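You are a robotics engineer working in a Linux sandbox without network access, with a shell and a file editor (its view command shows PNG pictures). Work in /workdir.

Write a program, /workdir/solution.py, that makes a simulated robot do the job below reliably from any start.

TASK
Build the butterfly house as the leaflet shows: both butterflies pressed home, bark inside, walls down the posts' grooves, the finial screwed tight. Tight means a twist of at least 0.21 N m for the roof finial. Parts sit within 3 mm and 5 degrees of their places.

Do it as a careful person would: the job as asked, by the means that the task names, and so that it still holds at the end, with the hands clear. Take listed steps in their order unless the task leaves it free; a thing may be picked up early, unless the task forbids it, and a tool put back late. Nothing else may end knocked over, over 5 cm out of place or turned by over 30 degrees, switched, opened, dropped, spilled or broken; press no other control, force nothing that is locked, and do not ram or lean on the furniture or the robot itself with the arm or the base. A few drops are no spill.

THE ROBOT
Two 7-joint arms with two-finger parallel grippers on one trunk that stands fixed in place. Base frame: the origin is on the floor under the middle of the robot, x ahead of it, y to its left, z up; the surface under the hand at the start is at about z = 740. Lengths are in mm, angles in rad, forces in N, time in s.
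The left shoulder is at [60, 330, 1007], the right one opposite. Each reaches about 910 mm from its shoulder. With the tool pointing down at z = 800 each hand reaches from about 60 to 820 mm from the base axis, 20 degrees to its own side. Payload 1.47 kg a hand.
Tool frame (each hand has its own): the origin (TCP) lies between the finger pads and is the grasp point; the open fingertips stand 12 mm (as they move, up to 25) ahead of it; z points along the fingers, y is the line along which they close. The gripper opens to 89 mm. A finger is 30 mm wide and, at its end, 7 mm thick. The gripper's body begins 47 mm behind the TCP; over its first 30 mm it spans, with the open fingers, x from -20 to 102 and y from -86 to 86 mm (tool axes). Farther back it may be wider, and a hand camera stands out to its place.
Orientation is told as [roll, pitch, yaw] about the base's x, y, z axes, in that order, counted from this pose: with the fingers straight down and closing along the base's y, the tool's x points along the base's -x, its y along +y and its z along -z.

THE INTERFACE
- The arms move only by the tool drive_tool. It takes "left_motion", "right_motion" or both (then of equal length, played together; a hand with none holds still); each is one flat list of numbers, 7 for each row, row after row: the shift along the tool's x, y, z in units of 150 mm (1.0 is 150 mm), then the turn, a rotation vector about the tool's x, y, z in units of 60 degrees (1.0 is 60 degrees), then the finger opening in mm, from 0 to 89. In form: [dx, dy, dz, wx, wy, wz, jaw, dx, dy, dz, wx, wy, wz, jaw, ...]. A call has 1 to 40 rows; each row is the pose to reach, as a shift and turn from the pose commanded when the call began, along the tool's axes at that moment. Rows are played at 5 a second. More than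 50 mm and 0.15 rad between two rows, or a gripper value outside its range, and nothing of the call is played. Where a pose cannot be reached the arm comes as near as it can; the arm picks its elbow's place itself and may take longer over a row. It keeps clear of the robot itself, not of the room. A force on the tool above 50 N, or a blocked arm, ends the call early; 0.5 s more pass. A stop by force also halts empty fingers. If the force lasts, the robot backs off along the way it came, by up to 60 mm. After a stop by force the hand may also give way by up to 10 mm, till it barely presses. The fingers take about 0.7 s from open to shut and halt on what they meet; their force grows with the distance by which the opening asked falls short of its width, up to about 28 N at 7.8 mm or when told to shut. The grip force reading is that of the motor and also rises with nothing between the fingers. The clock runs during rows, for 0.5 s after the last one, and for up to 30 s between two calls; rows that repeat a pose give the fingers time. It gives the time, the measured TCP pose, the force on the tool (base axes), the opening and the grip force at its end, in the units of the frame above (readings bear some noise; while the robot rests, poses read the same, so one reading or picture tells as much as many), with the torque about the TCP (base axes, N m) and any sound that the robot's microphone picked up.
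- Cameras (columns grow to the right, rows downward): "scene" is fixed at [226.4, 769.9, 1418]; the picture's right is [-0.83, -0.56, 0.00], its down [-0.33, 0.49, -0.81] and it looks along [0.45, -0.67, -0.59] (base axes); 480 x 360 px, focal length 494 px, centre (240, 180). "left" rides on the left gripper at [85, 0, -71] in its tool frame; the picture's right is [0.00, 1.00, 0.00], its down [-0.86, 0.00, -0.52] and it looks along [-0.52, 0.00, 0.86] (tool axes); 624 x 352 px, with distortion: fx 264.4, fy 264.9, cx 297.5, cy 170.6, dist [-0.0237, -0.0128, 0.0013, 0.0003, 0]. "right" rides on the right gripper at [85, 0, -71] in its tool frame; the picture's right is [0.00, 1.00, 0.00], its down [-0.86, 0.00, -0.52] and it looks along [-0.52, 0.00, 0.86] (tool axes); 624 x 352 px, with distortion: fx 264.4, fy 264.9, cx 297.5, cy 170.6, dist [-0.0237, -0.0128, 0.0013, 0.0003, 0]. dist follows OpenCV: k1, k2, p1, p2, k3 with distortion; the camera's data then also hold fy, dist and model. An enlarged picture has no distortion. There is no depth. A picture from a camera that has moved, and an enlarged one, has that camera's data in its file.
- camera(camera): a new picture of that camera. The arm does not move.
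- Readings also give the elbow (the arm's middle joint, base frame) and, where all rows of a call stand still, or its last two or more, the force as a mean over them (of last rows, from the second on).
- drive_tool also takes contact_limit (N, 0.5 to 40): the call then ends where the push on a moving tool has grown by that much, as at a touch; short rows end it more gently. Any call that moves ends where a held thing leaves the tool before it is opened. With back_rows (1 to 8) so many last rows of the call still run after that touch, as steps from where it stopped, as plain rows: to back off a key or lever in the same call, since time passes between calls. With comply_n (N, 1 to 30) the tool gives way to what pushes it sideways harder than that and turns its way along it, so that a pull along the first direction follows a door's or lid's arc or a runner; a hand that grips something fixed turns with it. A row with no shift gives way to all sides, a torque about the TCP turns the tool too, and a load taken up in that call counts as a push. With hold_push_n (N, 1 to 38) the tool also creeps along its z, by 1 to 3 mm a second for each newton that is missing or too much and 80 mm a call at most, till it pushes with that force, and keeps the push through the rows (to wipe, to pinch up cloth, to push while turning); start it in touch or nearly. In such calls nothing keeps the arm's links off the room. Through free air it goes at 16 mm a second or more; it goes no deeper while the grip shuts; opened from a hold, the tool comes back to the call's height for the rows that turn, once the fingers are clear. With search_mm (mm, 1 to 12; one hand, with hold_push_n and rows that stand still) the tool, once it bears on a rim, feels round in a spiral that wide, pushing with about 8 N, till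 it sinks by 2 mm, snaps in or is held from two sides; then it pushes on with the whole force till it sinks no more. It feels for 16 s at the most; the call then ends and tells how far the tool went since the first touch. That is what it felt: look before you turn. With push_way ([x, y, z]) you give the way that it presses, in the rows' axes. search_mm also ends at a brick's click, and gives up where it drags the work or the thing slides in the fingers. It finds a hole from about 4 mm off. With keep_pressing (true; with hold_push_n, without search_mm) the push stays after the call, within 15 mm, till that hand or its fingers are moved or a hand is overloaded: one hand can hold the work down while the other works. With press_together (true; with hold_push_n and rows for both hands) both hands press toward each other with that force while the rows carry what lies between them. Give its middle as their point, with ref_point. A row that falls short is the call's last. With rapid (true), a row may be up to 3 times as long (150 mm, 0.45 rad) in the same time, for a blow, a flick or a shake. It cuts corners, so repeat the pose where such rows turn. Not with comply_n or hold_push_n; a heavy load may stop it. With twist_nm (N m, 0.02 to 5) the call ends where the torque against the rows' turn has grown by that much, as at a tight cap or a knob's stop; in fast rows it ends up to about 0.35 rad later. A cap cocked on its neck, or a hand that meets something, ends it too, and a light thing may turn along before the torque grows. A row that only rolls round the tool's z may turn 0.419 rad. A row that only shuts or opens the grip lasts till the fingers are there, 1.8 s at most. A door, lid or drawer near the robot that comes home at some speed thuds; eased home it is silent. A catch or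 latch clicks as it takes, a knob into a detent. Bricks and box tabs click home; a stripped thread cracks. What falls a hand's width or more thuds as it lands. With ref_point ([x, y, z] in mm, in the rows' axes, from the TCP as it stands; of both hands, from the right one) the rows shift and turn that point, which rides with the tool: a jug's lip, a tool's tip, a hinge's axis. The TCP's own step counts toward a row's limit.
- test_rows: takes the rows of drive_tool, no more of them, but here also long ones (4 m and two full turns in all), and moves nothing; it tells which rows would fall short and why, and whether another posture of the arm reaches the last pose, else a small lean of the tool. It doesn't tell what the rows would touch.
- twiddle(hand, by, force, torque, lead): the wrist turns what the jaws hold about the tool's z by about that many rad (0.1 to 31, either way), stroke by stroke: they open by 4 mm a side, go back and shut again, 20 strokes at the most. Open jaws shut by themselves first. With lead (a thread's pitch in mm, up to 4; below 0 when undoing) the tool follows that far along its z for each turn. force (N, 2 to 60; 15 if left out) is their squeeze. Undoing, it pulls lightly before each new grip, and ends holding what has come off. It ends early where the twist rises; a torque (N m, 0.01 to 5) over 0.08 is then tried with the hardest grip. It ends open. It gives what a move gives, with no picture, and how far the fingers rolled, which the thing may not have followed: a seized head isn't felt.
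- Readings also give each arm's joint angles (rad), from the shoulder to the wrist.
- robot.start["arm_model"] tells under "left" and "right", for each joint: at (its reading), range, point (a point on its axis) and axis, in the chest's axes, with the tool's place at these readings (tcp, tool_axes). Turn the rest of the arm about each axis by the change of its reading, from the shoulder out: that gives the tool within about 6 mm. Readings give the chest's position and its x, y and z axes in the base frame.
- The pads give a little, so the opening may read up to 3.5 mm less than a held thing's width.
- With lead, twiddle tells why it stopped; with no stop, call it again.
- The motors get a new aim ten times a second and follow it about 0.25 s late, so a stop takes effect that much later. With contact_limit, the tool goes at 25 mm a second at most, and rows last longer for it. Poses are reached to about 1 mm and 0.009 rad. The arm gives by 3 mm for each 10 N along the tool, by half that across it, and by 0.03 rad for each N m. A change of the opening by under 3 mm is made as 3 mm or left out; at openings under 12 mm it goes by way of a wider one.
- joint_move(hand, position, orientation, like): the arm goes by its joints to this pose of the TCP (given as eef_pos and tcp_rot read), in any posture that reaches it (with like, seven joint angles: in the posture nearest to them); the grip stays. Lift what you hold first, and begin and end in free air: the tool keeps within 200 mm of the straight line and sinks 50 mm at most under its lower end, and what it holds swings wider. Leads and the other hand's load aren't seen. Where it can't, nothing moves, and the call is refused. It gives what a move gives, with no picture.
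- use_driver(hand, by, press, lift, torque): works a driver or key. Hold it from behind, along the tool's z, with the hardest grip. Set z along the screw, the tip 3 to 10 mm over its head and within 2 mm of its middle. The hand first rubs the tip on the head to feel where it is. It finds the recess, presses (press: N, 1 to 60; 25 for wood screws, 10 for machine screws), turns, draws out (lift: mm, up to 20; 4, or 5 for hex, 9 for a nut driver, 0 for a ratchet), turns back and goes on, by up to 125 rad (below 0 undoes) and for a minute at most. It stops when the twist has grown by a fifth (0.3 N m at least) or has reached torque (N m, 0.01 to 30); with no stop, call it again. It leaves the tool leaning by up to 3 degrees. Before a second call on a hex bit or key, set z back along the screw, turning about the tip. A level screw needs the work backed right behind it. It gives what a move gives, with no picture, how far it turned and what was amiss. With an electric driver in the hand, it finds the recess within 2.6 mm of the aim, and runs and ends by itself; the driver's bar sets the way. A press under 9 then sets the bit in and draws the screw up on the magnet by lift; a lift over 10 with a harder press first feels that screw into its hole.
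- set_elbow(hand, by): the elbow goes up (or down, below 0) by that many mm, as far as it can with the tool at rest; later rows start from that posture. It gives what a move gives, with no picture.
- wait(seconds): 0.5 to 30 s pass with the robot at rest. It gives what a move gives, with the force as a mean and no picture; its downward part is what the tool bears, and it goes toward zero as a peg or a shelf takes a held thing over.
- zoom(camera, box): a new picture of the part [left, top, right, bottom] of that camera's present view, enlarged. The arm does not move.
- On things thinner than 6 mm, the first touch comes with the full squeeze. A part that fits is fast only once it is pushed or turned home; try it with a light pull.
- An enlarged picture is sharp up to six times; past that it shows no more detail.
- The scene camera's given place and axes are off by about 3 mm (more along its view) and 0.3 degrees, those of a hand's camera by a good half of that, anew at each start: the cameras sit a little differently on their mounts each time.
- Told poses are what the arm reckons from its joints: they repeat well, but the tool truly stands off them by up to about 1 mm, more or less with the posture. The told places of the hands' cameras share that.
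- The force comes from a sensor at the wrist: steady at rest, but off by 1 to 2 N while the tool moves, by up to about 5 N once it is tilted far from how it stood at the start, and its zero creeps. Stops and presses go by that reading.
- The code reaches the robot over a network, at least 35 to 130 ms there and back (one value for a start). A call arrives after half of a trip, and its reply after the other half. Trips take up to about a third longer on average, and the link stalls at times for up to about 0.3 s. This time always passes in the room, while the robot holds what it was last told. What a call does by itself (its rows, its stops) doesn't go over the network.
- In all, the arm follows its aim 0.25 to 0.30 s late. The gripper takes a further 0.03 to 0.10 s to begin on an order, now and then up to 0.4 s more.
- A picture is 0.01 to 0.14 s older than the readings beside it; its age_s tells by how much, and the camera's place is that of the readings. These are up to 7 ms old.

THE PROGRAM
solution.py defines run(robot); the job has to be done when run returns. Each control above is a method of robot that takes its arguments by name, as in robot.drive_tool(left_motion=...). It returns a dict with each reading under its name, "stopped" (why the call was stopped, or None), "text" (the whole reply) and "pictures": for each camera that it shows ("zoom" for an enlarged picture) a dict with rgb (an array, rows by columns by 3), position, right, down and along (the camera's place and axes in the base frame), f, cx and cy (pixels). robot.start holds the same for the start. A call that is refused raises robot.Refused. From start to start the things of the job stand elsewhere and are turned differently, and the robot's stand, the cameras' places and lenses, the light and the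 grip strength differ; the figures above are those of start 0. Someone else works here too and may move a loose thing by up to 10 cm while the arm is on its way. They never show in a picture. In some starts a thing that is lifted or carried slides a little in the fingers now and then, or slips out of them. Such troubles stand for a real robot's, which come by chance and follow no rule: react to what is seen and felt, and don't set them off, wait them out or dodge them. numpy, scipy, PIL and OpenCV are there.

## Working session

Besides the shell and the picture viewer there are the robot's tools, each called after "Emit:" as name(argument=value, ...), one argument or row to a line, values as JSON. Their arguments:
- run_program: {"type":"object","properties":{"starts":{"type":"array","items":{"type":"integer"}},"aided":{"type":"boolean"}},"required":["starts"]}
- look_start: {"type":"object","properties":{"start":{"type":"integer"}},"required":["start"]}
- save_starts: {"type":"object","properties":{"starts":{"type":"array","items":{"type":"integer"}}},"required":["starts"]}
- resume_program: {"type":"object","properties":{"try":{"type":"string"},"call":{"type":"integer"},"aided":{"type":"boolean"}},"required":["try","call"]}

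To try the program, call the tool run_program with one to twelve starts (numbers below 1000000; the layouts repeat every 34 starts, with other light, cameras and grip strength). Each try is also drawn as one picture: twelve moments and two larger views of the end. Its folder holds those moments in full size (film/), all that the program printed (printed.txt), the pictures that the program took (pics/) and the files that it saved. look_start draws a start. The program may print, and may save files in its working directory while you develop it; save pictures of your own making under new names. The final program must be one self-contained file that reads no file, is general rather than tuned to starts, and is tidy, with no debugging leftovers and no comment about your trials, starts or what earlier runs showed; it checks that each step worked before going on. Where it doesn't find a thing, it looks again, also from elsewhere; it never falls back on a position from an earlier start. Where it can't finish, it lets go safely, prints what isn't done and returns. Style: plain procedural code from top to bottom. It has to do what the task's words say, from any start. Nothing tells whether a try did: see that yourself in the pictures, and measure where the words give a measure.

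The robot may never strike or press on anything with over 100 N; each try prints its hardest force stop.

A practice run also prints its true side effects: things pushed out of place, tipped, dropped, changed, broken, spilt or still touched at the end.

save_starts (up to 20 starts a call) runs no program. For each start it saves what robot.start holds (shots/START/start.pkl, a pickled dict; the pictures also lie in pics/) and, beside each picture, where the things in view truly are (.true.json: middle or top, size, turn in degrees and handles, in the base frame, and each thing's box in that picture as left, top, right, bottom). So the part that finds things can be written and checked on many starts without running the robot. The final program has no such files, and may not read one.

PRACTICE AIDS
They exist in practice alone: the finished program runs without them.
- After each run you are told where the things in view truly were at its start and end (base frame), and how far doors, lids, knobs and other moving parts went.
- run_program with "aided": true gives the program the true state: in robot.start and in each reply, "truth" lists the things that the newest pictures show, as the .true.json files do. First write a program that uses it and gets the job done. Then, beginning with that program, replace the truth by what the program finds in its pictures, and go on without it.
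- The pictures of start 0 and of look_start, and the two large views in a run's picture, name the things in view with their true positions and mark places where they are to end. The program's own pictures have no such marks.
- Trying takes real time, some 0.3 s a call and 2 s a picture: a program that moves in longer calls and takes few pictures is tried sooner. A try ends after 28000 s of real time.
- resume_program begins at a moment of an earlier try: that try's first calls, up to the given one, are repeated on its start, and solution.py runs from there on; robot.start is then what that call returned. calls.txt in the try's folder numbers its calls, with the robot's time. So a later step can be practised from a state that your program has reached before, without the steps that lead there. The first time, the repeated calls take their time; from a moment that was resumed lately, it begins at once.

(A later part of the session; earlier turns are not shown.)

```bash
cd /workdir; cat src/d_robot.py src/g_hands.py
```

```text
# ---------------------------------------------------------------- moving and looking

NOW = {}
OTHER = {"left": "right", "right": "left"}


class Trouble(Exception):
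    """A step did not go as meant."""


def order(control, **arguments):
    try:
        reply = getattr(NOW["robot"], control)(**arguments)
    except NOW["robot"].Refused as refusal:
        raise Trouble(f"{control} was refused: {refusal}")
    NOW["read"].update(reply)
    NOW["at rest"] = control in ("wait", "zoom")
    return reply


def rest():
    """Lets the arms come to rest, before they look or measure."""
    if not NOW["at rest"]:
        order("wait", seconds=0.5)


def reading(hand, name):
    return np.array(NOW["read"][f"{hand}_{name}"], float)


def tool(hand):
    return pose(reading(hand, "eef_pos"), Rotation.from_euler("xyz", reading(hand, "tcp_rot")).as_matrix() @ DOWN)


def glide(hand, goal, speed=200, gap=None, **options):
    """Moves the tool straight to a pose. Tells whether it got there without a stop."""
    start = NOW["aim"][hand]
    NOW["gap"][hand] = NOW["gap"][hand] if gap is None else gap
    step = inv(start) @ goal
    shift, turn = step[:3, 3], rotvec(step)
    count = int(max(norm(shift) / (speed / 5), norm(turn) / 0.12)) + 1
    rows = [float(v) for k in range(1, count + 1)
            for v in (*shift * k / count / 150, *turn * k / count / (60 * DEG), NOW["gap"][hand])]
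    reply = order("drive_tool", **{hand + "_motion": rows}, **options)
    distance, angle = apart(tool(hand), goal)
    arrived = not reply["stopped"] and distance < 3.5 and angle < 2
    NOW["aim"][hand] = goal if arrived and "hold_push_n" not in options else tool(hand)
    return arrived


def set_gap(hand, gap):
    NOW["gap"][hand] = gap
    order("drive_tool", **{hand + "_motion": [0.0] * 6 + [float(gap)]})


def obstacles(*but):
    return [t for t in NOW["things"] if t["pose"] is not None and not t["held"] and not any(t is b for b in but)]


def load(hand):
    return next((t for t in NOW["things"] if t["held"] == hand), None)


def riders(hand):
    """The balls that ride on a tool: the gripper's and those of what it holds."""
    thing = load(hand)
    balls = gripper_balls(round(float(reading(hand, "finger_gap")) / 4) * 4, True)
    return np.r_[balls, placed(thing["grip"], part_balls(thing["kind"]))] if thing else balls


def arm_things(hand):
    """An arm as things that the other one has to keep clear of."""
    frames = forward(hand, reading(hand, "joint angles"))
    return [dict(kind=kind, pose=frames[k]) for kind, k in (("hand", 7), ("wrist", 7), ("forearm", 4))]


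def travel(hand, goal):
    """Takes an arm to a posture, around whatever stands in the way."""
    way = find_way(hand, reading(hand, "joint angles"), goal, riders(hand), obstacles() + arm_things(OTHER[hand]))
    if way is None:
        raise Trouble("there is no free way")
    for a, b in zip(way, way[1:]):
        for q in np.linspace(a, b, int(np.abs(b - a).max() / 1.7) + 2)[1:]:
            T = forward(hand, q)[7]
            reply = order("joint_move", hand=hand, position=T[:3, 3].tolist(), like=q.tolist(),
                          orientation=Rotation.from_matrix(T[:3, :3] @ DOWN).as_euler("xyz").tolist())
            if reply["stopped"] or apart(tool(hand), T)[0] > 5:
                NOW["aim"][hand] = tool(hand)
                raise Trouble(f"the arm stopped on its way: {reply['stopped']}")
            NOW["aim"][hand] = T


def go_to(hand, T):
    way = reach(hand, [T], obstacles() + arm_things(OTHER[hand]))
    if way is None:
        raise Trouble("a pose is out of reach")
    travel(hand, way[0][0])


def leaning(place, heading, lean, roll=0):
    """A tool pose that points down and leans toward a heading; with no roll the camera is on the near side."""
    return pose(place, rot(Z * heading * DEG) @ rot(-Y * lean * DEG) @ DOWN @ rot(Z * roll * DEG))


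def facing(place, point):
    """A tool pose from which the camera sees a point well above the fingers."""
    x, y, z = np.subtract(point, place)
    return leaning(place, np.arctan2(y, x) / DEG, np.clip(np.arctan2(np.hypot(x, y) + 90, -z) / DEG - 27, 0, 48))


def park(hand, watched=(570, 0, 800)):
    """Takes a hand out of the other one's way, with its camera toward a point."""
    T = facing((420, SIDE[hand] * 490, 1130), watched)
    distance, angle = apart(tool(hand), T)
    if distance > 10 or angle > 12:
        go_to(hand, T)


def arm_blockers(hand):
    return [(gripper_solids(round(float(reading(hand, "finger_gap")))), tool(hand), 2.0)] \
        + [(SHAPES[t["kind"]]["solids"], t["pose"], 0.0) for t in arm_things(hand)[1:]]


def take_view(hand, box):
    rest()
    picture = order("zoom", camera=hand, box=[float(v) for v in box])["pictures"]["zoom"]
    view = make_view(picture, (hand, *np.rint(NOW["aim"][hand][:3, 3] / 20)), NOW["mount"][hand])
    view.update(hand=hand, tool=tool(hand), gap=float(reading(hand, "finger_gap")))
    view["blockers"] = [(gripper_solids(round(view["gap"]))[:-3], view["tool"], 1.5),
                        *arm_blockers(OTHER[hand])]
    return view


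def zoom(hand, points, margin=1.2):
    """An enlarged view from a hand's camera that holds these points."""
    lens = NOW["robot"].start["pictures"][hand]
    size = np.array(lens["rgb"].shape[1::-1], float)
    rays = at(inv(tool(hand) @ CAMERA), points)
    least = min(max(1 / 12, lens["f"] / rays[:, 2].clip(10).mean() / 12), 1 / 2)
    rays = (rays[:, :2] / np.maximum(rays[:, 2:], 10)).clip((-1.3, -0.75), (1.3, 0.75))
    r2 = (rays ** 2).sum(1, keepdims=True)
    pixels = rays * (1 + lens["dist"][0] * r2 + lens["dist"][1] * r2 ** 2) * lens["f"] + (lens["cx"], lens["cy"])
    half = size * np.clip((np.ptp(pixels, axis=0) / size).max() * margin / 2, least, 1 / 2)
    middle = ((pixels.min(0) + pixels.max(0)) / 2).clip(half, size - half)
    return take_view(hand, np.r_[middle - half, middle + half])


def begin(robot):
    NOW.update(robot=robot, read=dict(robot.start), things=[], mount={hand: np.zeros(3) for hand in HANDS})
    NOW.update(aim={hand: tool(hand) for hand in HANDS}, gap={hand: 89 for hand in HANDS}, wood={}, gauged=set())
    NOW["at rest"] = True


def mount_error(view):
    """How far a hand's camera sits off its told place, along its own axes, from the rims of the finger pads."""
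    half, tip = view["gap"] / 2, tip_reach(view["gap"]) - 0.7
    pads = shape([box((-15, 13), (side * half, side * (half + 0.1)), (tip - 28, tip)) for side in (-1, 1)], step=0.5)
    x, y, z = pads["edge"].T
    rims = (np.abs(y) < half + 0.01) & ((z > tip - 0.01) | (x < -14.99))
    pads.update({key: pads[key][rims] for key in EDGE_DATA})
    fit = fit_edges(pads, view["tool"], doubt(2.5, 0.02, 0.02), [dict(view, blockers=[])], [], view["eye"], 2)
    return view["from base"][:3, :3] @ (view["tool"] - fit["pose"])[:3, 3] if fit["match"] > 0.6 else None


# ---------------------------------------------------------------- taking and leaving a part

def members(base):
    return [t for t in NOW["things"] if t["base"] is base]


def model_of(thing):
    """A thing's model, together with whatever sits in it."""
    parts = [(SHAPES[t["kind"]], t["seat"]) for t in members(thing)]
    return merged([(SHAPES[thing["kind"]], np.eye(4))] + parts) if parts else SHAPES[thing["kind"]]


def held_blockers(*but):
    return [(SHAPES[t["kind"]]["solids"], tool(t["held"]) @ t["grip"], 2.0)
            for t in NOW["things"] if t["held"] and not any(t is b for b in but)]


def refit(thing, views, shift=2.0):
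    """Fits a thing anew near its noted pose. Tells whether it is there."""
    model, known = model_of(thing), blockers(thing, *members(thing)) + held_blockers()
    tilt = 0.25 if thing["kind"] in ("floor", "roof", *SEATS) else 1.5 if thing["pose"][2, 2] > 0.9 else 3
    best = None
    for wider in (1, 3):
        errors = doubt(shift * wider, tilt, wider * min(5, 300 / model["size"]), 1.2)
        fit = fit_edges(model, thing["pose"], errors, views, known, searches=2)
        best = fit if best is None or fit["match"] > best["match"] + 0.03 else best
        if best["match"] > 0.75:
            break
    if best["match"] > 0.55:
        set_pose(thing, best["pose"])
        if thing["base"]:
            seat_in(thing, thing["base"], best["pose"])
    return best["match"] > 0.55


def refit_held(thing, views):
    """Fits the pose of a part in the fingers. Tells whether it is there."""
    U = tool(thing["held"])
    axes = np.kron(np.eye(2), U[:3, :3])
    best = None
    for wider in (1, 4):
        errors = axes @ np.diag([1.5 * wider, 1, 1.5 * wider, 0.7 * DEG, 2 * wider * DEG, 1.5 * DEG])
        fit = fit_edges(SHAPES[thing["kind"]], U @ thing["grip"], errors, views, blockers(), at(U, (0, 0, 14)), 2)
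        best = fit if best is None or fit["match"] > best["match"] + 0.03 else best
        if best["match"] > 0.75:
            break
    if best["match"] > 0.45:
        thing["grip"] = inv(U) @ best["pose"]
    return best["match"] > 0.45


def steer(hand, goal, **options):
    """Moves the tool so that it will read this pose."""
    return glide(hand, goal @ inv(tool(hand)) @ NOW["aim"][hand], **options)


def trim(hand, goal, point):
    """Steers the tool until a point that it carries is where it would be with the tool at this pose."""
    for _ in range(4):
        steer(hand, goal, speed=40)
        rest()
        if norm((at(tool(hand), point) - at(goal, point))[:2]) < 0.35:
            break


def holds(hand, width):
    return abs(float(reading(hand, "finger_gap")) - width) < 3.5


def take(thing, way, watched):
    """Looks at a part from close by, grips it and lifts it. Tells whether it was still where the plan had it."""
    hand, grasp, kind = way["hand"], way["grasp"], thing["kind"]
    park(OTHER[hand], watched)
    set_gap(hand, grasp["open"])
    travel(hand, way["postures"][1])
    if not refit(thing, close_views(hand, kind, thing["pose"])):
        lose(thing)
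        return False
    T = alike(kind, thing["pose"], way["pose"])
    there, back, raised = path = tool_path(grasp, T, way["place"]["sunk"] + 20)
    if apart(back, tool(hand))[0] > 12 or room_for(grasp, path, obstacles(thing)) < -0.5:
        return False
    steer(hand, there @ pose((0, 0, -35)))
    if not glide(hand, there, contact_limit=5):
        glide(hand, back)
        raise Trouble(f"the fingers met something on the way to the {kind}")
    set_gap(hand, 0)
    if not holds(hand, grasp["width"]):
        set_gap(hand, grasp["open"])
        glide(hand, back)
        raise Trouble(f"the fingers missed the {kind}")
    grip = inv(tool(hand)) @ T
    thing.update(held=hand, grip=grip, base=None)
    glide(hand, raised, speed=80)
    if not holds(hand, grasp["width"]):
        lose(thing)
        raise Trouble(f"the {kind} slipped out of the fingers")
    return True


def lose(thing):
    thing.update(held=None, base=None)
    set_pose(thing, None)


def foot_of(kind, T):
    corners = SHAPES[kind]["corners"]
    return at(T, corners[corners[:, 2] < 15])


def watch(hand, points):
    """Takes a free hand to where its camera sees these points best, across the other camera's line of sight."""
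    middle, known = points.mean(0), blockers() + arm_blockers(OTHER[hand])
    across = unit(at(tool(OTHER[hand]), CAMERA[:3, 3]) - middle)

    def merit(T):
        eye = at(T, CAMERA[:3, 3])
        return (1 - hidden(points, eye, known).mean()) * min(1, 1.3 * norm(np.cross(unit(eye - middle), across)))

    stands = [facing((x, SIDE[hand] * y, 1120), middle) for x, y in ((420, 490), (640, 380), (330, 260), (680, 170), (500, 100))]
    now = merit(tool(hand)) * (unit(middle - tool(hand)[:3, 3]) @ (tool(hand) @ CAMERA)[:3, 2] > 0.95)
    for T in sorted(stands, key=merit, reverse=True):
        if now > 0.7 or merit(T) < now + 0.15:
            break
        if clearance(placed(T, riders(hand)), obstacles() + arm_things(OTHER[hand]), 60.0) > 50:
            with contextlib.suppress(Trouble):
                go_to(hand, T)
                break


def side_view(hand, base, points):
    """A view of a seat from the other hand, its camera's place set right by what the seat is in."""
    view = zoom(hand, points, 1.3)
    known = blockers(base, *members(base)) + held_blockers()
    fit = fit_edges(model_of(base), base["pose"], doubt(2.5, 0.25, 0.25), [view], known, points.mean(0), 2)
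    if fit["match"] < 0.5 or fit["length"] < 200:
        return []
    from_base = view["from base"] @ fit["pose"] @ inv(base["pose"])
    return [dict(view, eye=inv(from_base)[:3, 3], **{"from base": from_base})]


def line_up(thing, way, seat):
    """Brings a held part right over its seat, by sight. Returns the seat's pose."""
    hand, kind, base, sunk = way["hand"], thing["kind"], way["place"]["base"], way["place"]["sunk"]
    for _ in range(3):
        rest()
        now = tool(hand) @ thing["grip"]
        joint = np.r_[foot_of(kind, now), foot_of(kind, now) - 25 * Z]
        views = [zoom(hand, np.r_[joint, at(now, SHAPES[kind]["corners"])], 1.1)]
        if SHAPES[kind]["size"] > 100:
            views.append(zoom(hand, joint, 1.4))
        if base:
            if not refit(base, views + [zoom(hand, at(base["pose"], SHAPES[base["kind"]]["corners"][:8]), 1.1)]):
                raise Trouble(f"the {base['kind']} is not where it was")
            watch(OTHER[hand], np.r_[foot_of(kind, now), foot_of(kind, now) + 15 * Z, foot_of(kind, now) - 9 * Z])
            views += [dict(view, stand=views[0]["stand"]) for view in side_view(OTHER[hand], base, joint)]
        refit_held(thing, views)
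        now = tool(hand) @ thing["grip"]
        T = alike(kind, base["pose"] @ seat if base else seat, now)
        hover = shifted(T, (sunk + 10) * Z)
        if apart(hover, now)[0] < 4 and apart(hover, now)[1] < 2:
            break
        steer(hand, hover @ inv(thing["grip"]), speed=60)
    return T


def press(hand, force, rows=8, **options):
    """Pushes straight down with a force."""
    order("drive_tool", **{hand + "_motion": ([0.0] * 6 + [float(NOW["gap"][hand])]) * rows}, hold_push_n=force,
          push_way=(-tool(hand)[2, :3]).tolist(), **options)
    NOW["aim"][hand] = tool(hand)


def lower(thing, way, T):
    """Lowers a held part into its seat; where it meets the rim, it tries again a little to the side."""
    hand, sunk = way["hand"], way["place"]["sunk"]

    def move(height, aside, **options):
        return steer(hand, shifted(T, (*aside, height)) @ inv(thing["grip"]), **options)

    def height():
        return (tool(hand) @ thing["grip"] - T)[2, 3]

    sight = unit((T[:3, 3] - at(tool(hand), CAMERA[:3, 3]))[:2])
    for along, across in ((0, 0), (1, 0), (-1, 0), (2, 0), (-2, 0), (0.5, 1), (-0.5, -1), (-0.5, 1), (0.5, -1), (3, 0), (-3, 0)):
        aside = along * sight + across * sight[::-1] * (-1, 1)
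        trim(hand, shifted(T, (*aside, sunk + 3)) @ inv(thing["grip"]), thing["grip"][:3, 3])
        if move(sunk - 5, aside, speed=5, contact_limit=3) or height() < sunk - 3.5:
            break
    else:
        return False
    if sunk > 25:
        move(way["drop"] + 6, aside, contact_limit=5)
    move(way["drop"] or -1.5, aside, speed=8, contact_limit=4)
    return height() < way["drop"] + 2
```

```bash
cd /workdir; cat src/f_plan.py src/e_find.py
```

```text
# ---------------------------------------------------------------- choosing grasps and places to change grip

# A handle: its centre, the axis along which the jaws close, the width there, and pairs of the tool's lean about that
# axis and how far the fingertips go past the centre.
HANDLES = {
    "floor": [((0, 0, 222), rot(Z * a * DEG) @ X, 6, ((0, 20), (25, 20), (-25, 20))) for a in range(0, 180, 30)],
    "post": [((0, 0, 147), axis, 20, [(side * lean, depth) for lean, depth in ((0, 16), (22, 14), (45, 12), (65, 2), (90, 7))
                                      for side in (-1, 1) if lean or side > 0]) for axis in (X, Y)],
    **dict.fromkeys(WALLS, [((0, 0, 138), X, 80, ((0, 9), (20, 7), (40, 5), (60, 5))), ((0, 0, 130), X, 80, ((90, 1.5),))]),
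    "bark": [((0, 0, 111), X, 40, ((0, 14), (20, 13), (35, 12), (50, 10), (70, 10), (90, 3))),
             ((10, 0, 112), Y, 10, ((35, 10), (50, 10), (70, 10)))],
    "roof": [((0, 0, 60), X, 32, ((0, 10), (20, 6), (35, 2)))],
    "cup": [((0, 0, 22), X, 30, ((0, 7), (20, 2), (45, 2), (90, 10), (135, 2)))],
    "finial": [((0, 0, 11), X, 28.6, ((0, 8), (70, 7), (90, 8), (110, 7), (130, 3))),
               ((0, 0, 15), X, 28.6, ((30, 5), (45, 2), (60, 4)))],
    **dict.fromkeys(BUTTERFLIES, [((0, 4, 54), X, 47.5, [(lean, 8) for lean in range(-100, 81, 20)]),
                                  ((0, 0, 33), X, 14, ((-90, 6), (90, 6), (-110, 5))),
                                  ((0, 1, 52), Y, 33.5, ((0, 12), (-20, 12), (20, 12)))]),
}
SYMMETRY = {**dict.fromkeys(WALLS, 2), "bark": 2, "roof": 4, "cup": 12, "finial": 12}
BACK_OFF = 60


@functools.cache
def grasps(kind):
    """The ways to hold a part: the tool's pose in the part's frame, the openings, and how awkward that is."""
    found = []
    for centre, axis, width, leans in HANDLES[kind]:
        for (lean, depth), side in itertools.product(leans, (1, -1)):
            if lean == 0 and side < 0 and kind in SYMMETRY:
                continue
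            z = rot(axis * lean * DEG) @ -Z
            H = pose(centre + z * (depth - tip_reach(width)), np.c_[np.cross(side * axis, z), side * axis, z])
            foot = at(inv(H @ CAMERA), (0, 0, 0))
            hidden_foot = abs(foot[1]) > 0.6 * foot[2] or unit(at(H, CAMERA[:3, 3]))[2] > np.cos(12 * DEG)
            found.append(dict(tool=H, width=width, open=min(89, round(width) + 14), lean=abs(lean),
                              cost=abs(lean) / 25 + 1.5 * hidden_foot))
    return found


def spot(kind, T, base, sunk, drops=(0,)):
    """A place for a part: its alike poses, what it sits in and how deep. Drops are heights to let it slide from."""
    turns = np.arange(0, 360, 360 / SYMMETRY.get(kind, 1))
    if len(turns) > 4 and abs(T[2, 2]) < 0.8:
        turns = np.add.outer((0, 180), (0, -12, 12, -24, 24)).ravel() - np.arctan2(T[2, 0], T[2, 1]) / DEG
    return dict(poses=[T @ yawed(turn) for turn in turns], base=base, sunk=sunk, drops=drops, ways={})


def alike(kind, T, other):
    """Of the poses that are as good as T, the one nearest to another pose."""
    step = 360 / SYMMETRY.get(kind, 1) if SYMMETRY.get(kind, 1) <= 4 else 0.1
    R = (inv(T) @ other)[:2, :2]
    return T @ yawed(round(np.arctan2(R[1, 0] - R[0, 1], R.trace()) / DEG / step) * step)


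def tool_path(grasp, T, rise):
    """The tool's poses at a part, backed off from it and raised with it."""
    U = T @ grasp["tool"]
    return [U, U @ pose((0, 0, -BACK_OFF)), shifted(U, rise * Z)]


def room_for(grasp, path, others):
    """The least room that the gripper has along such a path."""
    there, back, raised = path
    opened = np.array([shifted(there, k * (back - there)[:3, 3]) for k in (0, 0.3, 0.6, 1)])
    shut = np.array([shifted(there, k * (raised - there)[:3, 3]) for k in (0, 0.15, 0.5, 1)])
    room = clearance(placed(opened[0], gripper_balls(grasp["open"])), others, 6.0)
    if room > 0:
        room = min(clearance(placed(poses, gripper_balls(gap)), others, 6.0).min()
                   for poses, gap in ((opened, grasp["open"]), (shut, round(grasp["width"]))))
    return room


def way_at(thing, place, hand, number):
    """The best way for a hand to take or leave a part at a place with one of its grasps, or None."""
    if (hand, number) not in place["ways"]:
        grasp, others, ways = grasps(thing["kind"])[number], obstacles(thing), []
        for T in place["poses"]:
            if (T @ grasp["tool"])[2, 2] > 0.2:
                continue
            for drop in place["drops"]:
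                path = tool_path(grasp, shifted(T, drop * Z), place["sunk"] + 20 - drop)
                if not within_reach(hand, path):
                    break
                room = room_for(grasp, path, others)
                if room > 0:
                    arm = reach(hand, path, others)
                    if arm:
                        ways.append(dict(hand=hand, grasp=grasp, pose=T, drop=drop, postures=arm[0], place=place,
                                         cost=arm[1] + grasp["cost"] / 2 + 2 / (room + 1) + drop / 20))
                    break
        place["ways"][hand, number] = min(ways, key=lambda way: way["cost"], default=None)
    return place["ways"][hand, number]


def resting_places(thing):
    """Free seats in the racks and free spots on the table where a part can be put down and taken anew."""
    kind, others, places = thing["kind"], obstacles(thing), []
    yaws = range(0, 360, {"post": 90, **dict.fromkeys(BUTTERFLIES, 45)}.get(kind, 360))
    for rack in things_of(*SEATS):
        for kinds, seat in SEATS[rack["kind"]] if rack["pose"] is not None else ():
            T = rack["pose"] @ seat
            if kind in kinds and all(norm((t["pose"] - T)[:3, 3]) > 8 for t in others):
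                places += [spot(kind, T @ yawed(yaw), rack, 20 - seat[2, 3]) for yaw in yaws]
    if kind in ("cup", "finial", "roof", *BUTTERFLIES):
        rests = [] if kind in BUTTERFLIES else [resting(kind, 0, 0, 0)]
        if thing["pose"][2, 2] < 0.8:
            lying = resting(kind, *max(RESTS[kind], key=lambda r: resting(kind, *r)[2, :3] @ thing["pose"][2, :3]))
            rests += [yawed(yaw) @ lying for yaw in range(0, 360, 45)]
        grid = np.array(list(itertools.product(range(470, 700, 30), range(-450, 451, 30), [TABLE + 100])))
        size = SHAPES[kind]["size"] / 2
        room = clearance(np.c_[grid - 75 * Z, np.full(len(grid), size)][:, None], others, 70.0, -np.inf)
        merit = np.where(room > 15, room - np.abs(grid[:, 1]) / 20 - np.abs(grid[:, 0] - 560) / 10, -np.inf)
        for _ in range(4):
            if np.isfinite(merit.max()):
                best = grid[merit.argmax()]
                merit[norm(grid - best) < 130] = -np.inf
                places += [spot(kind, shifted(rest, best - 100 * Z), None, 0) for rest in rests]
    return places


def will_do(kind, grasp):
    """Whether a grasp serves for a part's last move: the finial is turned, a butterfly pressed."""
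    return grasp["lean"] == 0 if kind == "finial" else grasp["width"] == 33.5 if kind in BUTTERFLIES else True


def route(thing, goal, hands=HANDS):
    """The cheapest way, in three moves at most, to bring a part to its goal: a list of (way to take, way to leave)."""
    here = spot(thing["kind"], thing["pose"], thing["base"], 15)
    holds = list(itertools.product(hands, range(len(grasps(thing["kind"])))))
    last = [hold for hold in holds if will_do(thing["kind"], grasps(thing["kind"])[hold[1]]) and way_at(thing, goal, *hold)]
    chains = {hold: [way] for hold in holds for way in [way_at(thing, here, *hold)] if way}

    def cost(chain):
        return sum(way["cost"] for way in chain)

    def extended(wanted):
        longer = {}
        for place in places:
            arrivals = [chain + [way] for hold, chain in chains.items() for way in [way_at(thing, place, *hold)] if way]
            for hold in wanted if arrivals else ():
                if way_at(thing, place, *hold):
                    chain = min(arrivals, key=cost) + [way_at(thing, place, *hold)]
                    longer[hold] = min(longer.get(hold, chain), chain, key=cost)
        return longer

    ends = chains
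    if last and chains and not any(hold in chains for hold in last):
        places = resting_places(thing)
        ends = extended(last)
        if not ends:
            chains = extended([hold for hold in holds if hold not in chains and hold not in last])
            ends = extended(last)
    chain = min((ends[hold] + [way_at(thing, goal, *hold)] for hold in last if hold in ends), key=cost, default=[])
    return list(zip(chain[::2], chain[1::2]))


# The leaflet's steps. A seat: the kind of part, its pose on the floor and how deep it goes in.
STEPS = (
    [("cup", pose((0, -98, 8)), 12), ("orange butterfly", pose((-52, -108, 9)), 11), ("blue butterfly", pose((52, -108, 9)), 11)],
    [("bark", yawed(90, (x, 0, 8)), 12) for x in (-19, 19)],
    [("post", yawed(yaw) @ pose((-45, -45, 9)), 11) for yaw in (0, 90, 180, 270)],
    [("side wall", yawed(90, (x, 0, 20)), 150) for x in (-45, 45)] + [("back wall", pose((0, 45, 20)), 150)],
    [("front wall", pose((0, -45, 20)), 150)],
    [("roof", pose((0, 0, 163)), 81)],
    [("finial", pose((0, 0, 233)), 11)],
)


def goal_for(seat, floor):
    kind, T, sunk = seat
    return spot(kind, floor["pose"] @ T, floor, sunk, (23, 28, 34) if kind in WALLS else (0,))


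# ---------------------------------------------------------------- finding things

# Brightness, red less green and green less blue (logarithms, counted from the bench's wood), and their spreads.
TINTS = {"wood": (-0.08, -0.01, 0, 0.3, 0.03, 0.04), "ivory": (0.1, -0.11, -0.16, 0.35, 0.04, 0.06),
         "slate": (-0.5, -0.22, -0.25, 0.3, 0.04, 0.04), "pink": (-0.45, 0.41, -0.34, 0.3, 0.08, 0.07),
         "teal": (-0.75, -0.75, -0.12, 0.4, 0.2, 0.08), "yellow": (-0.4, 0.1, 0.9, 0.3, 0.08, 0.3),
         "cedar": (-0.35, 0.25, 0.19, 0.25, 0.05, 0.06), "red": (-0.66, 0.87, -0.07, 0.3, 0.16, 0.08),
         "brown": (-1.2, 0.17, 0.05, 0.4, 0.09, 0.07), "copper": (-0.6, 0.52, 0.45, 0.6, 0.17, 0.22),
         "green": (-0.68, -0.7, 0.45, 0.35, 0.25, 0.17), "navy": (-0.8, -0.33, -0.7, 0.45, 0.18, 0.25),
         "black": (-1.4, -0.05, -0.1, 0.45, 0.08, 0.14)}
MIXES = {"orange": ("copper", "cedar", "black", "brown"), "blue": ("navy", "slate", "black"), "pine": (),
         "black": ("black", "brown"), "copper": ("copper", "cedar"), "wall": ("teal", "pink", "yellow"),
         "paper": ("ivory", "red", "cedar", "brown", "black", "teal", "yellow", "pink")}
WALLS = ("side wall", "back wall", "front wall")
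BUTTERFLIES = ("orange butterfly", "blue butterfly")
# For each rack: the kinds that a seat takes, and where such a part sits.
SEATS = {"post rack": [(("post",), pose((x, 0, 9))) for x in POST_SEATS],
         "wall rack": [(WALLS, pose((x, y, 6.5))) for x, y in WALL_SEATS],
         "bark rack": [(("bark",), yawed(90, (x, 0, 8))) for x in BARK_SEATS]
         + [(BUTTERFLIES, pose((x, 0, 9))) for x in STEM_SEATS]}
STOCKED = {rack: merged([(SHAPES[rack], np.eye(4))] + [(wall_shape("wall", []) if kinds == WALLS else SHAPES[kinds[0]], T)
                                                       for kinds, T in seats if kinds != BUTTERFLIES])
           for rack, seats in SEATS.items()}
# How a loose part may rest: its tilt, its roll about its own axis and how far something props it up.
RESTS = {"cup": ((0, 0, 0), (90, 0, 0), (180, 0, 0)), "finial": ((91, 0, 0), (0, 0, 0), (122, 0, 0)),
         "post": ((90, 0, 0),), "bark": ((90, 0, 0), (90, 90, 0)), **dict.fromkeys(WALLS, ((90, 0, 0),)),
         **dict.fromkeys(BUTTERFLIES, ((80, 0, 0), (75, 180, 0), (70, 90, 0), (70, -90, 0), (180, 0, 0), (105, 0, 0)))}
STATIONS = ((575, 230, 0, 28), (500, 160, 35, 30), (640, 400, -25, 30), (690, 170, 0, 38))


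def add_thing(kind):
    NOW["things"].append(dict(kind=kind, pose=None, base=None, held=None, done=False))
    return NOW["things"][-1]


def things_of(*kinds):
    return [t for t in NOW["things"] if t["kind"] in kinds]


def set_pose(thing, T):
    """Notes where a thing is; whatever sits in it goes along."""
    for other in NOW["things"]:
        if other["base"] is thing:
            other["pose"] = None if T is None else T @ other["seat"]
    thing["pose"] = T


def seat_in(thing, base, T):
    thing.update(pose=T, base=base, seat=inv(base["pose"]) @ T if base else None, held=None)


def blockers(*but):
    return [(SHAPES[t["kind"]]["solids"], t["pose"], 1.0 if not any(t is b["base"] for b in but) else -0.1)
            for t in obstacles(*but) if t["kind"] != "leaflet"]


def resting(kind, tilt, roll, raised):
    """The pose of a part at rest, counted from the spot on the table under its middle."""
    R = rot(X * tilt * DEG) @ rot(Z * roll * DEG)
    middle = R @ SHAPES[kind]["middle"]
    return pose((-middle[0], -middle[1], raised - (SHAPES[kind]["corners"] @ R.T)[:, 2].min()), R)


def twins(kind, T):
    """The poses that look nearly the same as this one."""
    turns = {"floor": [Z * np.pi], "post": [Z * k * np.pi / 2 for k in (1, 2, 3)], "bark rack": [Z * np.pi]}.get(kind, [])
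    poses = [T] + [T @ turned(np.eye(4), turn, SHAPES[kind]["middle"]) for turn in turns]
    if T[2, 2] < 0.5 and kind in ("post", "cup", "side wall", "front wall"):
        poses += [U @ turned(np.eye(4), Y * np.pi, SHAPES[kind]["middle"]) for U in poses]
    return poses


def evidence(view, colours):
    """For each colour a map that is 1 where the picture shows it, -1 on bare wood and 0 where something is known."""
    if "shares" not in view:
        log = np.log((view["smooth"] + 10) / (NOW["wood"][view["hand"]] + 10)).astype(np.float32)
        tint = np.stack([log.mean(-1), log[..., 0] - log[..., 1], log[..., 1] - log[..., 2]], -1)
        likely = {name: (1 + (((tint - np.float32(v[:3])) / np.float32(v[3:])) ** 2).sum(-1) / 6) ** -5 / np.prod(v[3:])
                  for name, v in TINTS.items()}
        total = sum(likely.values()) + 0.3
        view["shares"] = {name: value / total for name, value in likely.items()}
    maps = [1.3 * sum(view["shares"][name] for name in MIXES.get(c, (c,))) - 0.7 * view["shares"]["wood"] - 0.3
            if c != "pine" else 0 * view["shares"]["wood"] for c in colours]
    return np.array(maps)


def unexplained(view, known):
    """A mask of the pixels that show none of the known things."""
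    mask = np.ones(view["rgb"].shape[:2], np.uint8)
    for solids, T, _ in known + view["blockers"]:
        for piece in solids:
            pixels, depth = project(view, at(T, piece["points"]))
            if (depth > 5).sum() > 2:
                cv2.fillConvexPoly(mask, cv2.convexHull(np.rint(pixels[depth > 5].clip(-9000, 9000)).astype(np.int32)), 0)
    return cv2.erode(mask, np.ones((3, 3), np.uint8))


def colour_scorer(model, view, known):
    """A function that rates poses by how well the model's colours fill their patch of the picture, and no more."""
    few = slice(None, None, len(model["skin"]) // 220 + 1)
    skin, normal, area = model["skin"][few], model["normal"][few], model["area"][few]
    colours, index = np.unique(model["colour"][few], return_inverse=True)
    maps = np.pad(evidence(view, colours) * unexplained(view, known), ((0, 0), (1, 1), (1, 1)))

    def score(poses):
        R, place = poses[:, :3, :3], poses[:, None, :3, 3]
        weight = np.maximum((unit((view["eye"] - place) @ R - skin) * normal).sum(-1), 0) * area
        total = 0
        for scale, sign in ((1, 1), (1.6, -0.4)):
            points = (skin.mean(0) + (skin - skin.mean(0)) * scale) @ R.transpose(0, 2, 1) + place
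            x, y = np.rint(project(view, points)[0] + 1).clip(0, (maps.shape[2] - 1, maps.shape[1] - 1)).astype(int).T
            total = total + sign * (maps[index, y.T, x.T] * weight).sum(1)
        return total / weight.sum(1)
    return score, maps[:, 1:-1, 1:-1], skin, index


def candidates(kind, view, known):
    """Likely poses of a thing on the table, with their colour scores."""
    model = STOCKED.get(kind, SHAPES[kind])
    score, maps, skin, index = colour_scorer(model, view, known)
    key = np.argmin([(m > 0.5).mean() + 9 * ((index == k).mean() < 0.1 or m.max() < 0.5) for k, m in enumerate(maps)])
    rows, columns = np.nonzero(maps[key] > 0.5)
    if len(rows) < 4:
        return []
    rays = np.c_[(np.c_[columns, rows] - view["centre"]) / view["f"], np.ones(len(rows))] @ view["from base"][:3, :3]
    spots = view["eye"] + rays * (TABLE + 20 - view["eye"][2]) / np.minimum(rays[:, 2:], -0.01)
    cell, crowd = np.unique(np.rint(spots[:, :2] / model["size"] * 3), axis=0, return_inverse=True, return_counts=True)[1:]
    chance = (spots[:, 0] > 340) * (spots[:, 0] < 1100) * (np.abs(spots[:, 1]) < 850) * np.minimum(1, 25 / crowd[cell])
    if not chance.any():
        return []
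    found = []
    for rest in RESTS.get(kind, ((0, 0, 0),)):
        def poses(tries):
            T = np.tile(np.eye(4), (len(tries), 1, 1))
            T[:, :3, :3], T[:, :2, 3], T[:, 2, 3] = spin(2, tries[:, 2]), tries[:, :2], TABLE
            return T @ resting(kind, *rest)

        tries = np.c_[np.zeros((1500, 2)), RNG.uniform(-np.pi, np.pi, 1500) * (0.2 if kind == "leaflet" else 1)]
        points = np.einsum("nij,nj->ni", poses(tries)[:, :3], np.c_[RNG.choice(skin[index == key], 1500), np.ones(1500)])
        ray = rays[RNG.choice(len(rays), 1500, p=chance / chance.sum())]
        tries[:, :2] = (view["eye"] + ray * (points[:, 2:] - view["eye"][2]) / ray[:, 2:] - points)[:, :2]
        scores = score(poses(tries))
        for _ in range(4):
            best, spread = tries[scores.argmax()], np.array([0.09 * model["size"]] * 2 + [0.25])
            scores[(norm(tries[:, :2] - best[:2]) < 0.3 * model["size"]) & (np.cos(tries[:, 2] - best[2]) > 0.7)] = -9
            for shrink in (1, 0.6, 0.35, 0.2):
                near = best + np.r_[np.zeros((1, 3)), RNG.normal(size=(70, 3)) * spread * shrink]
                rated = score(poses(near))
                best = near[rated.argmax()]
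            found.append((rated.max(), poses(best[None])[0], view))
    return found


def close_views(hand, kind, T):
    """An enlarged view of a thing and, if it is large, one of its top."""
    corners = STOCKED.get(kind, SHAPES[kind])["corners"]
    views = [zoom(hand, at(T, corners), 1.15 + 14 / SHAPES[kind]["size"])]
    if kind in ("post", "bark", *WALLS):
        views.append(zoom(hand, at(T, corners[corners[:, 2] > corners[:, 2].max() - 12]), 1.6))
    return views


def identify(kind, poses, errors, views, known):
    """Of these poses and their twins, the fit that the views bear out best."""
    model = STOCKED.get(kind, SHAPES[kind])
    score = colour_scorer(model, views[0], known)[0]
    fits = [fit_edges(model, T, errors, views, known, searches=2) for U in poses for T in twins(kind, U)]
    for fit in fits:
        fit["colour"] = score(fit["pose"][None])[0]
        fit["merit"] = fit["match"] * min(1, fit["length"] / 300) + 0.4 * min(fit["colour"], 0.7)
    return max(fits, key=lambda fit: fit["merit"])


def is_plain(fit, kind):
    """Whether a fit leaves no doubt that the thing is there."""
    return fit["match"] > 0.55 and fit["colour"] > 0.15 and fit["merit"] > 0.75


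def find(thing, views):
    """Looks for a thing in overviews from where the hands stand, and checks the likely places in enlarged views."""
    kind, known = thing["kind"], blockers(thing)
    size = SHAPES[kind]["size"]
    ranked = sorted((c for view in views for c in candidates(kind, view, known)), key=lambda c: -c[0])
    fits = []
    for _ in range(4):
        if not ranked or ranked[0][0] < 0.2 or (fits and max(f["merit"] for f in fits) > 0.95):
            break
        best, T, view = ranked[0]
        middle = at(T, SHAPES[kind]["middle"])
        same = [c[2] is view and norm(at(c[1], SHAPES[kind]["middle"]) - middle) < 0.3 * size for c in ranked]
        poses = [c[1] for c, near in zip(ranked, same) if near and c[0] > best - 0.3][:6 if size < 100 else 2]
        errors = doubt(3, 4, 7, 1.5) if size < 100 else doubt(4, 0.3, 2, 1.5)
        fits.append(identify(kind, poses, errors, close_views(view["hand"], kind, T), known))
        ranked = [c for c, near in zip(ranked, same) if not near]
    fits = [fit for fit in fits if is_plain(fit, kind)]
    if fits:
        set_pose(thing, max(fits, key=lambda fit: fit["merit"])["pose"])


def read_rack(rack, hands):
    """Finds the parts that stand in a rack's seats."""
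    hand = min(hands, key=lambda h: norm(at(tool(h), CAMERA[:3, 3]) - rack["pose"][:3, 3]))
    seats = [(kinds, rack["pose"] @ T) for kinds, T in SEATS[rack["kind"]]]
    for kinds, T in seats:
        wanted = {t["kind"]: t for t in things_of(*kinds) if t["pose"] is None and t["base"] is None and not t["held"]}
        if not wanted or kinds == BUTTERFLIES or any(norm(t["pose"][:3, 3] - T[:3, 3]) < 8 for t in obstacles()):
            continue
        known = [(SHAPES[rack["kind"]]["solids"], rack["pose"], -0.1)]
        known += [(SHAPES[k[0]]["solids"], U, 1.0) for k, U in seats if U is not T and k == kinds]
        views = close_views(hand, kinds[0], T)
        in_front = [b for b in known[1:] if norm(b[1][:3, 3] - views[0]["eye"]) < norm(T[:3, 3] - views[0]["eye"])]
        kind = max(wanted, key=lambda k: colour_scorer(SHAPES[k], views[0], in_front)[0](T[None])[0])
        fit = identify(kind, [T], doubt(1.2, 1.2, 1, 0.7), views, known[:1] + in_front)
        if fit["match"] > 0.55:
            seat_in(wanted[kind], rack, fit["pose"])


def overview(hand):
    """A view of the bench from a hand; the first one also gauges the camera."""
    if hand not in NOW["gauged"]:
        error = mount_error(take_view(hand, (130, 200, 470, 352)))
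        if error is not None:
            NOW["mount"][hand] = error
            NOW["gauged"].add(hand)
    view = take_view(hand, (45, 0, 555, 288))
    if hand not in NOW["wood"]:
        bench = np.array(list(itertools.product(range(430, 850, 10), range(-550, 550, 10), [TABLE])))
        pixels = project(view, bench)[0]
        x, y = pixels[in_picture(view, pixels) & ~hidden(bench, view["eye"], view["blockers"])].astype(int).T
        NOW["wood"][hand] = np.median(view["smooth"][y, x], axis=0)
    return view


def look_for_lost():
    """Looks over the bench, from more and more places, until every thing's pose is known."""
    def lost():
        return [t for t in NOW["things"] if t["pose"] is None and t["base"] is None and not t["held"]]

    hands = [hand for hand in HANDS if not load(hand)]
    for x, y, heading, lean in STATIONS:
        if not lost():
            break
        for hand in sorted(HANDS, key=lambda h: SIDE[h] * tool(h)[1, 3]):
            if hand in hands:
                if NOW["gap"][hand] < 89:
                    set_gap(hand, 89)
                go_to(hand, leaning((x, SIDE[hand] * y, 1150), SIDE[hand] * heading, lean, 180))
            else:
                park(hand)
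        views = [overview(hand) for hand in hands]
        for thing in lost():
            if thing["kind"] in ("leaflet", "floor", *SEATS):
                find(thing, views)
        for rack in things_of(*SEATS):
            if rack["pose"] is not None:
                read_rack(rack, hands)
        for thing in lost():
            if thing["kind"] not in ("leaflet", "floor", *SEATS):
                find(thing, views)
    return not lost()
```

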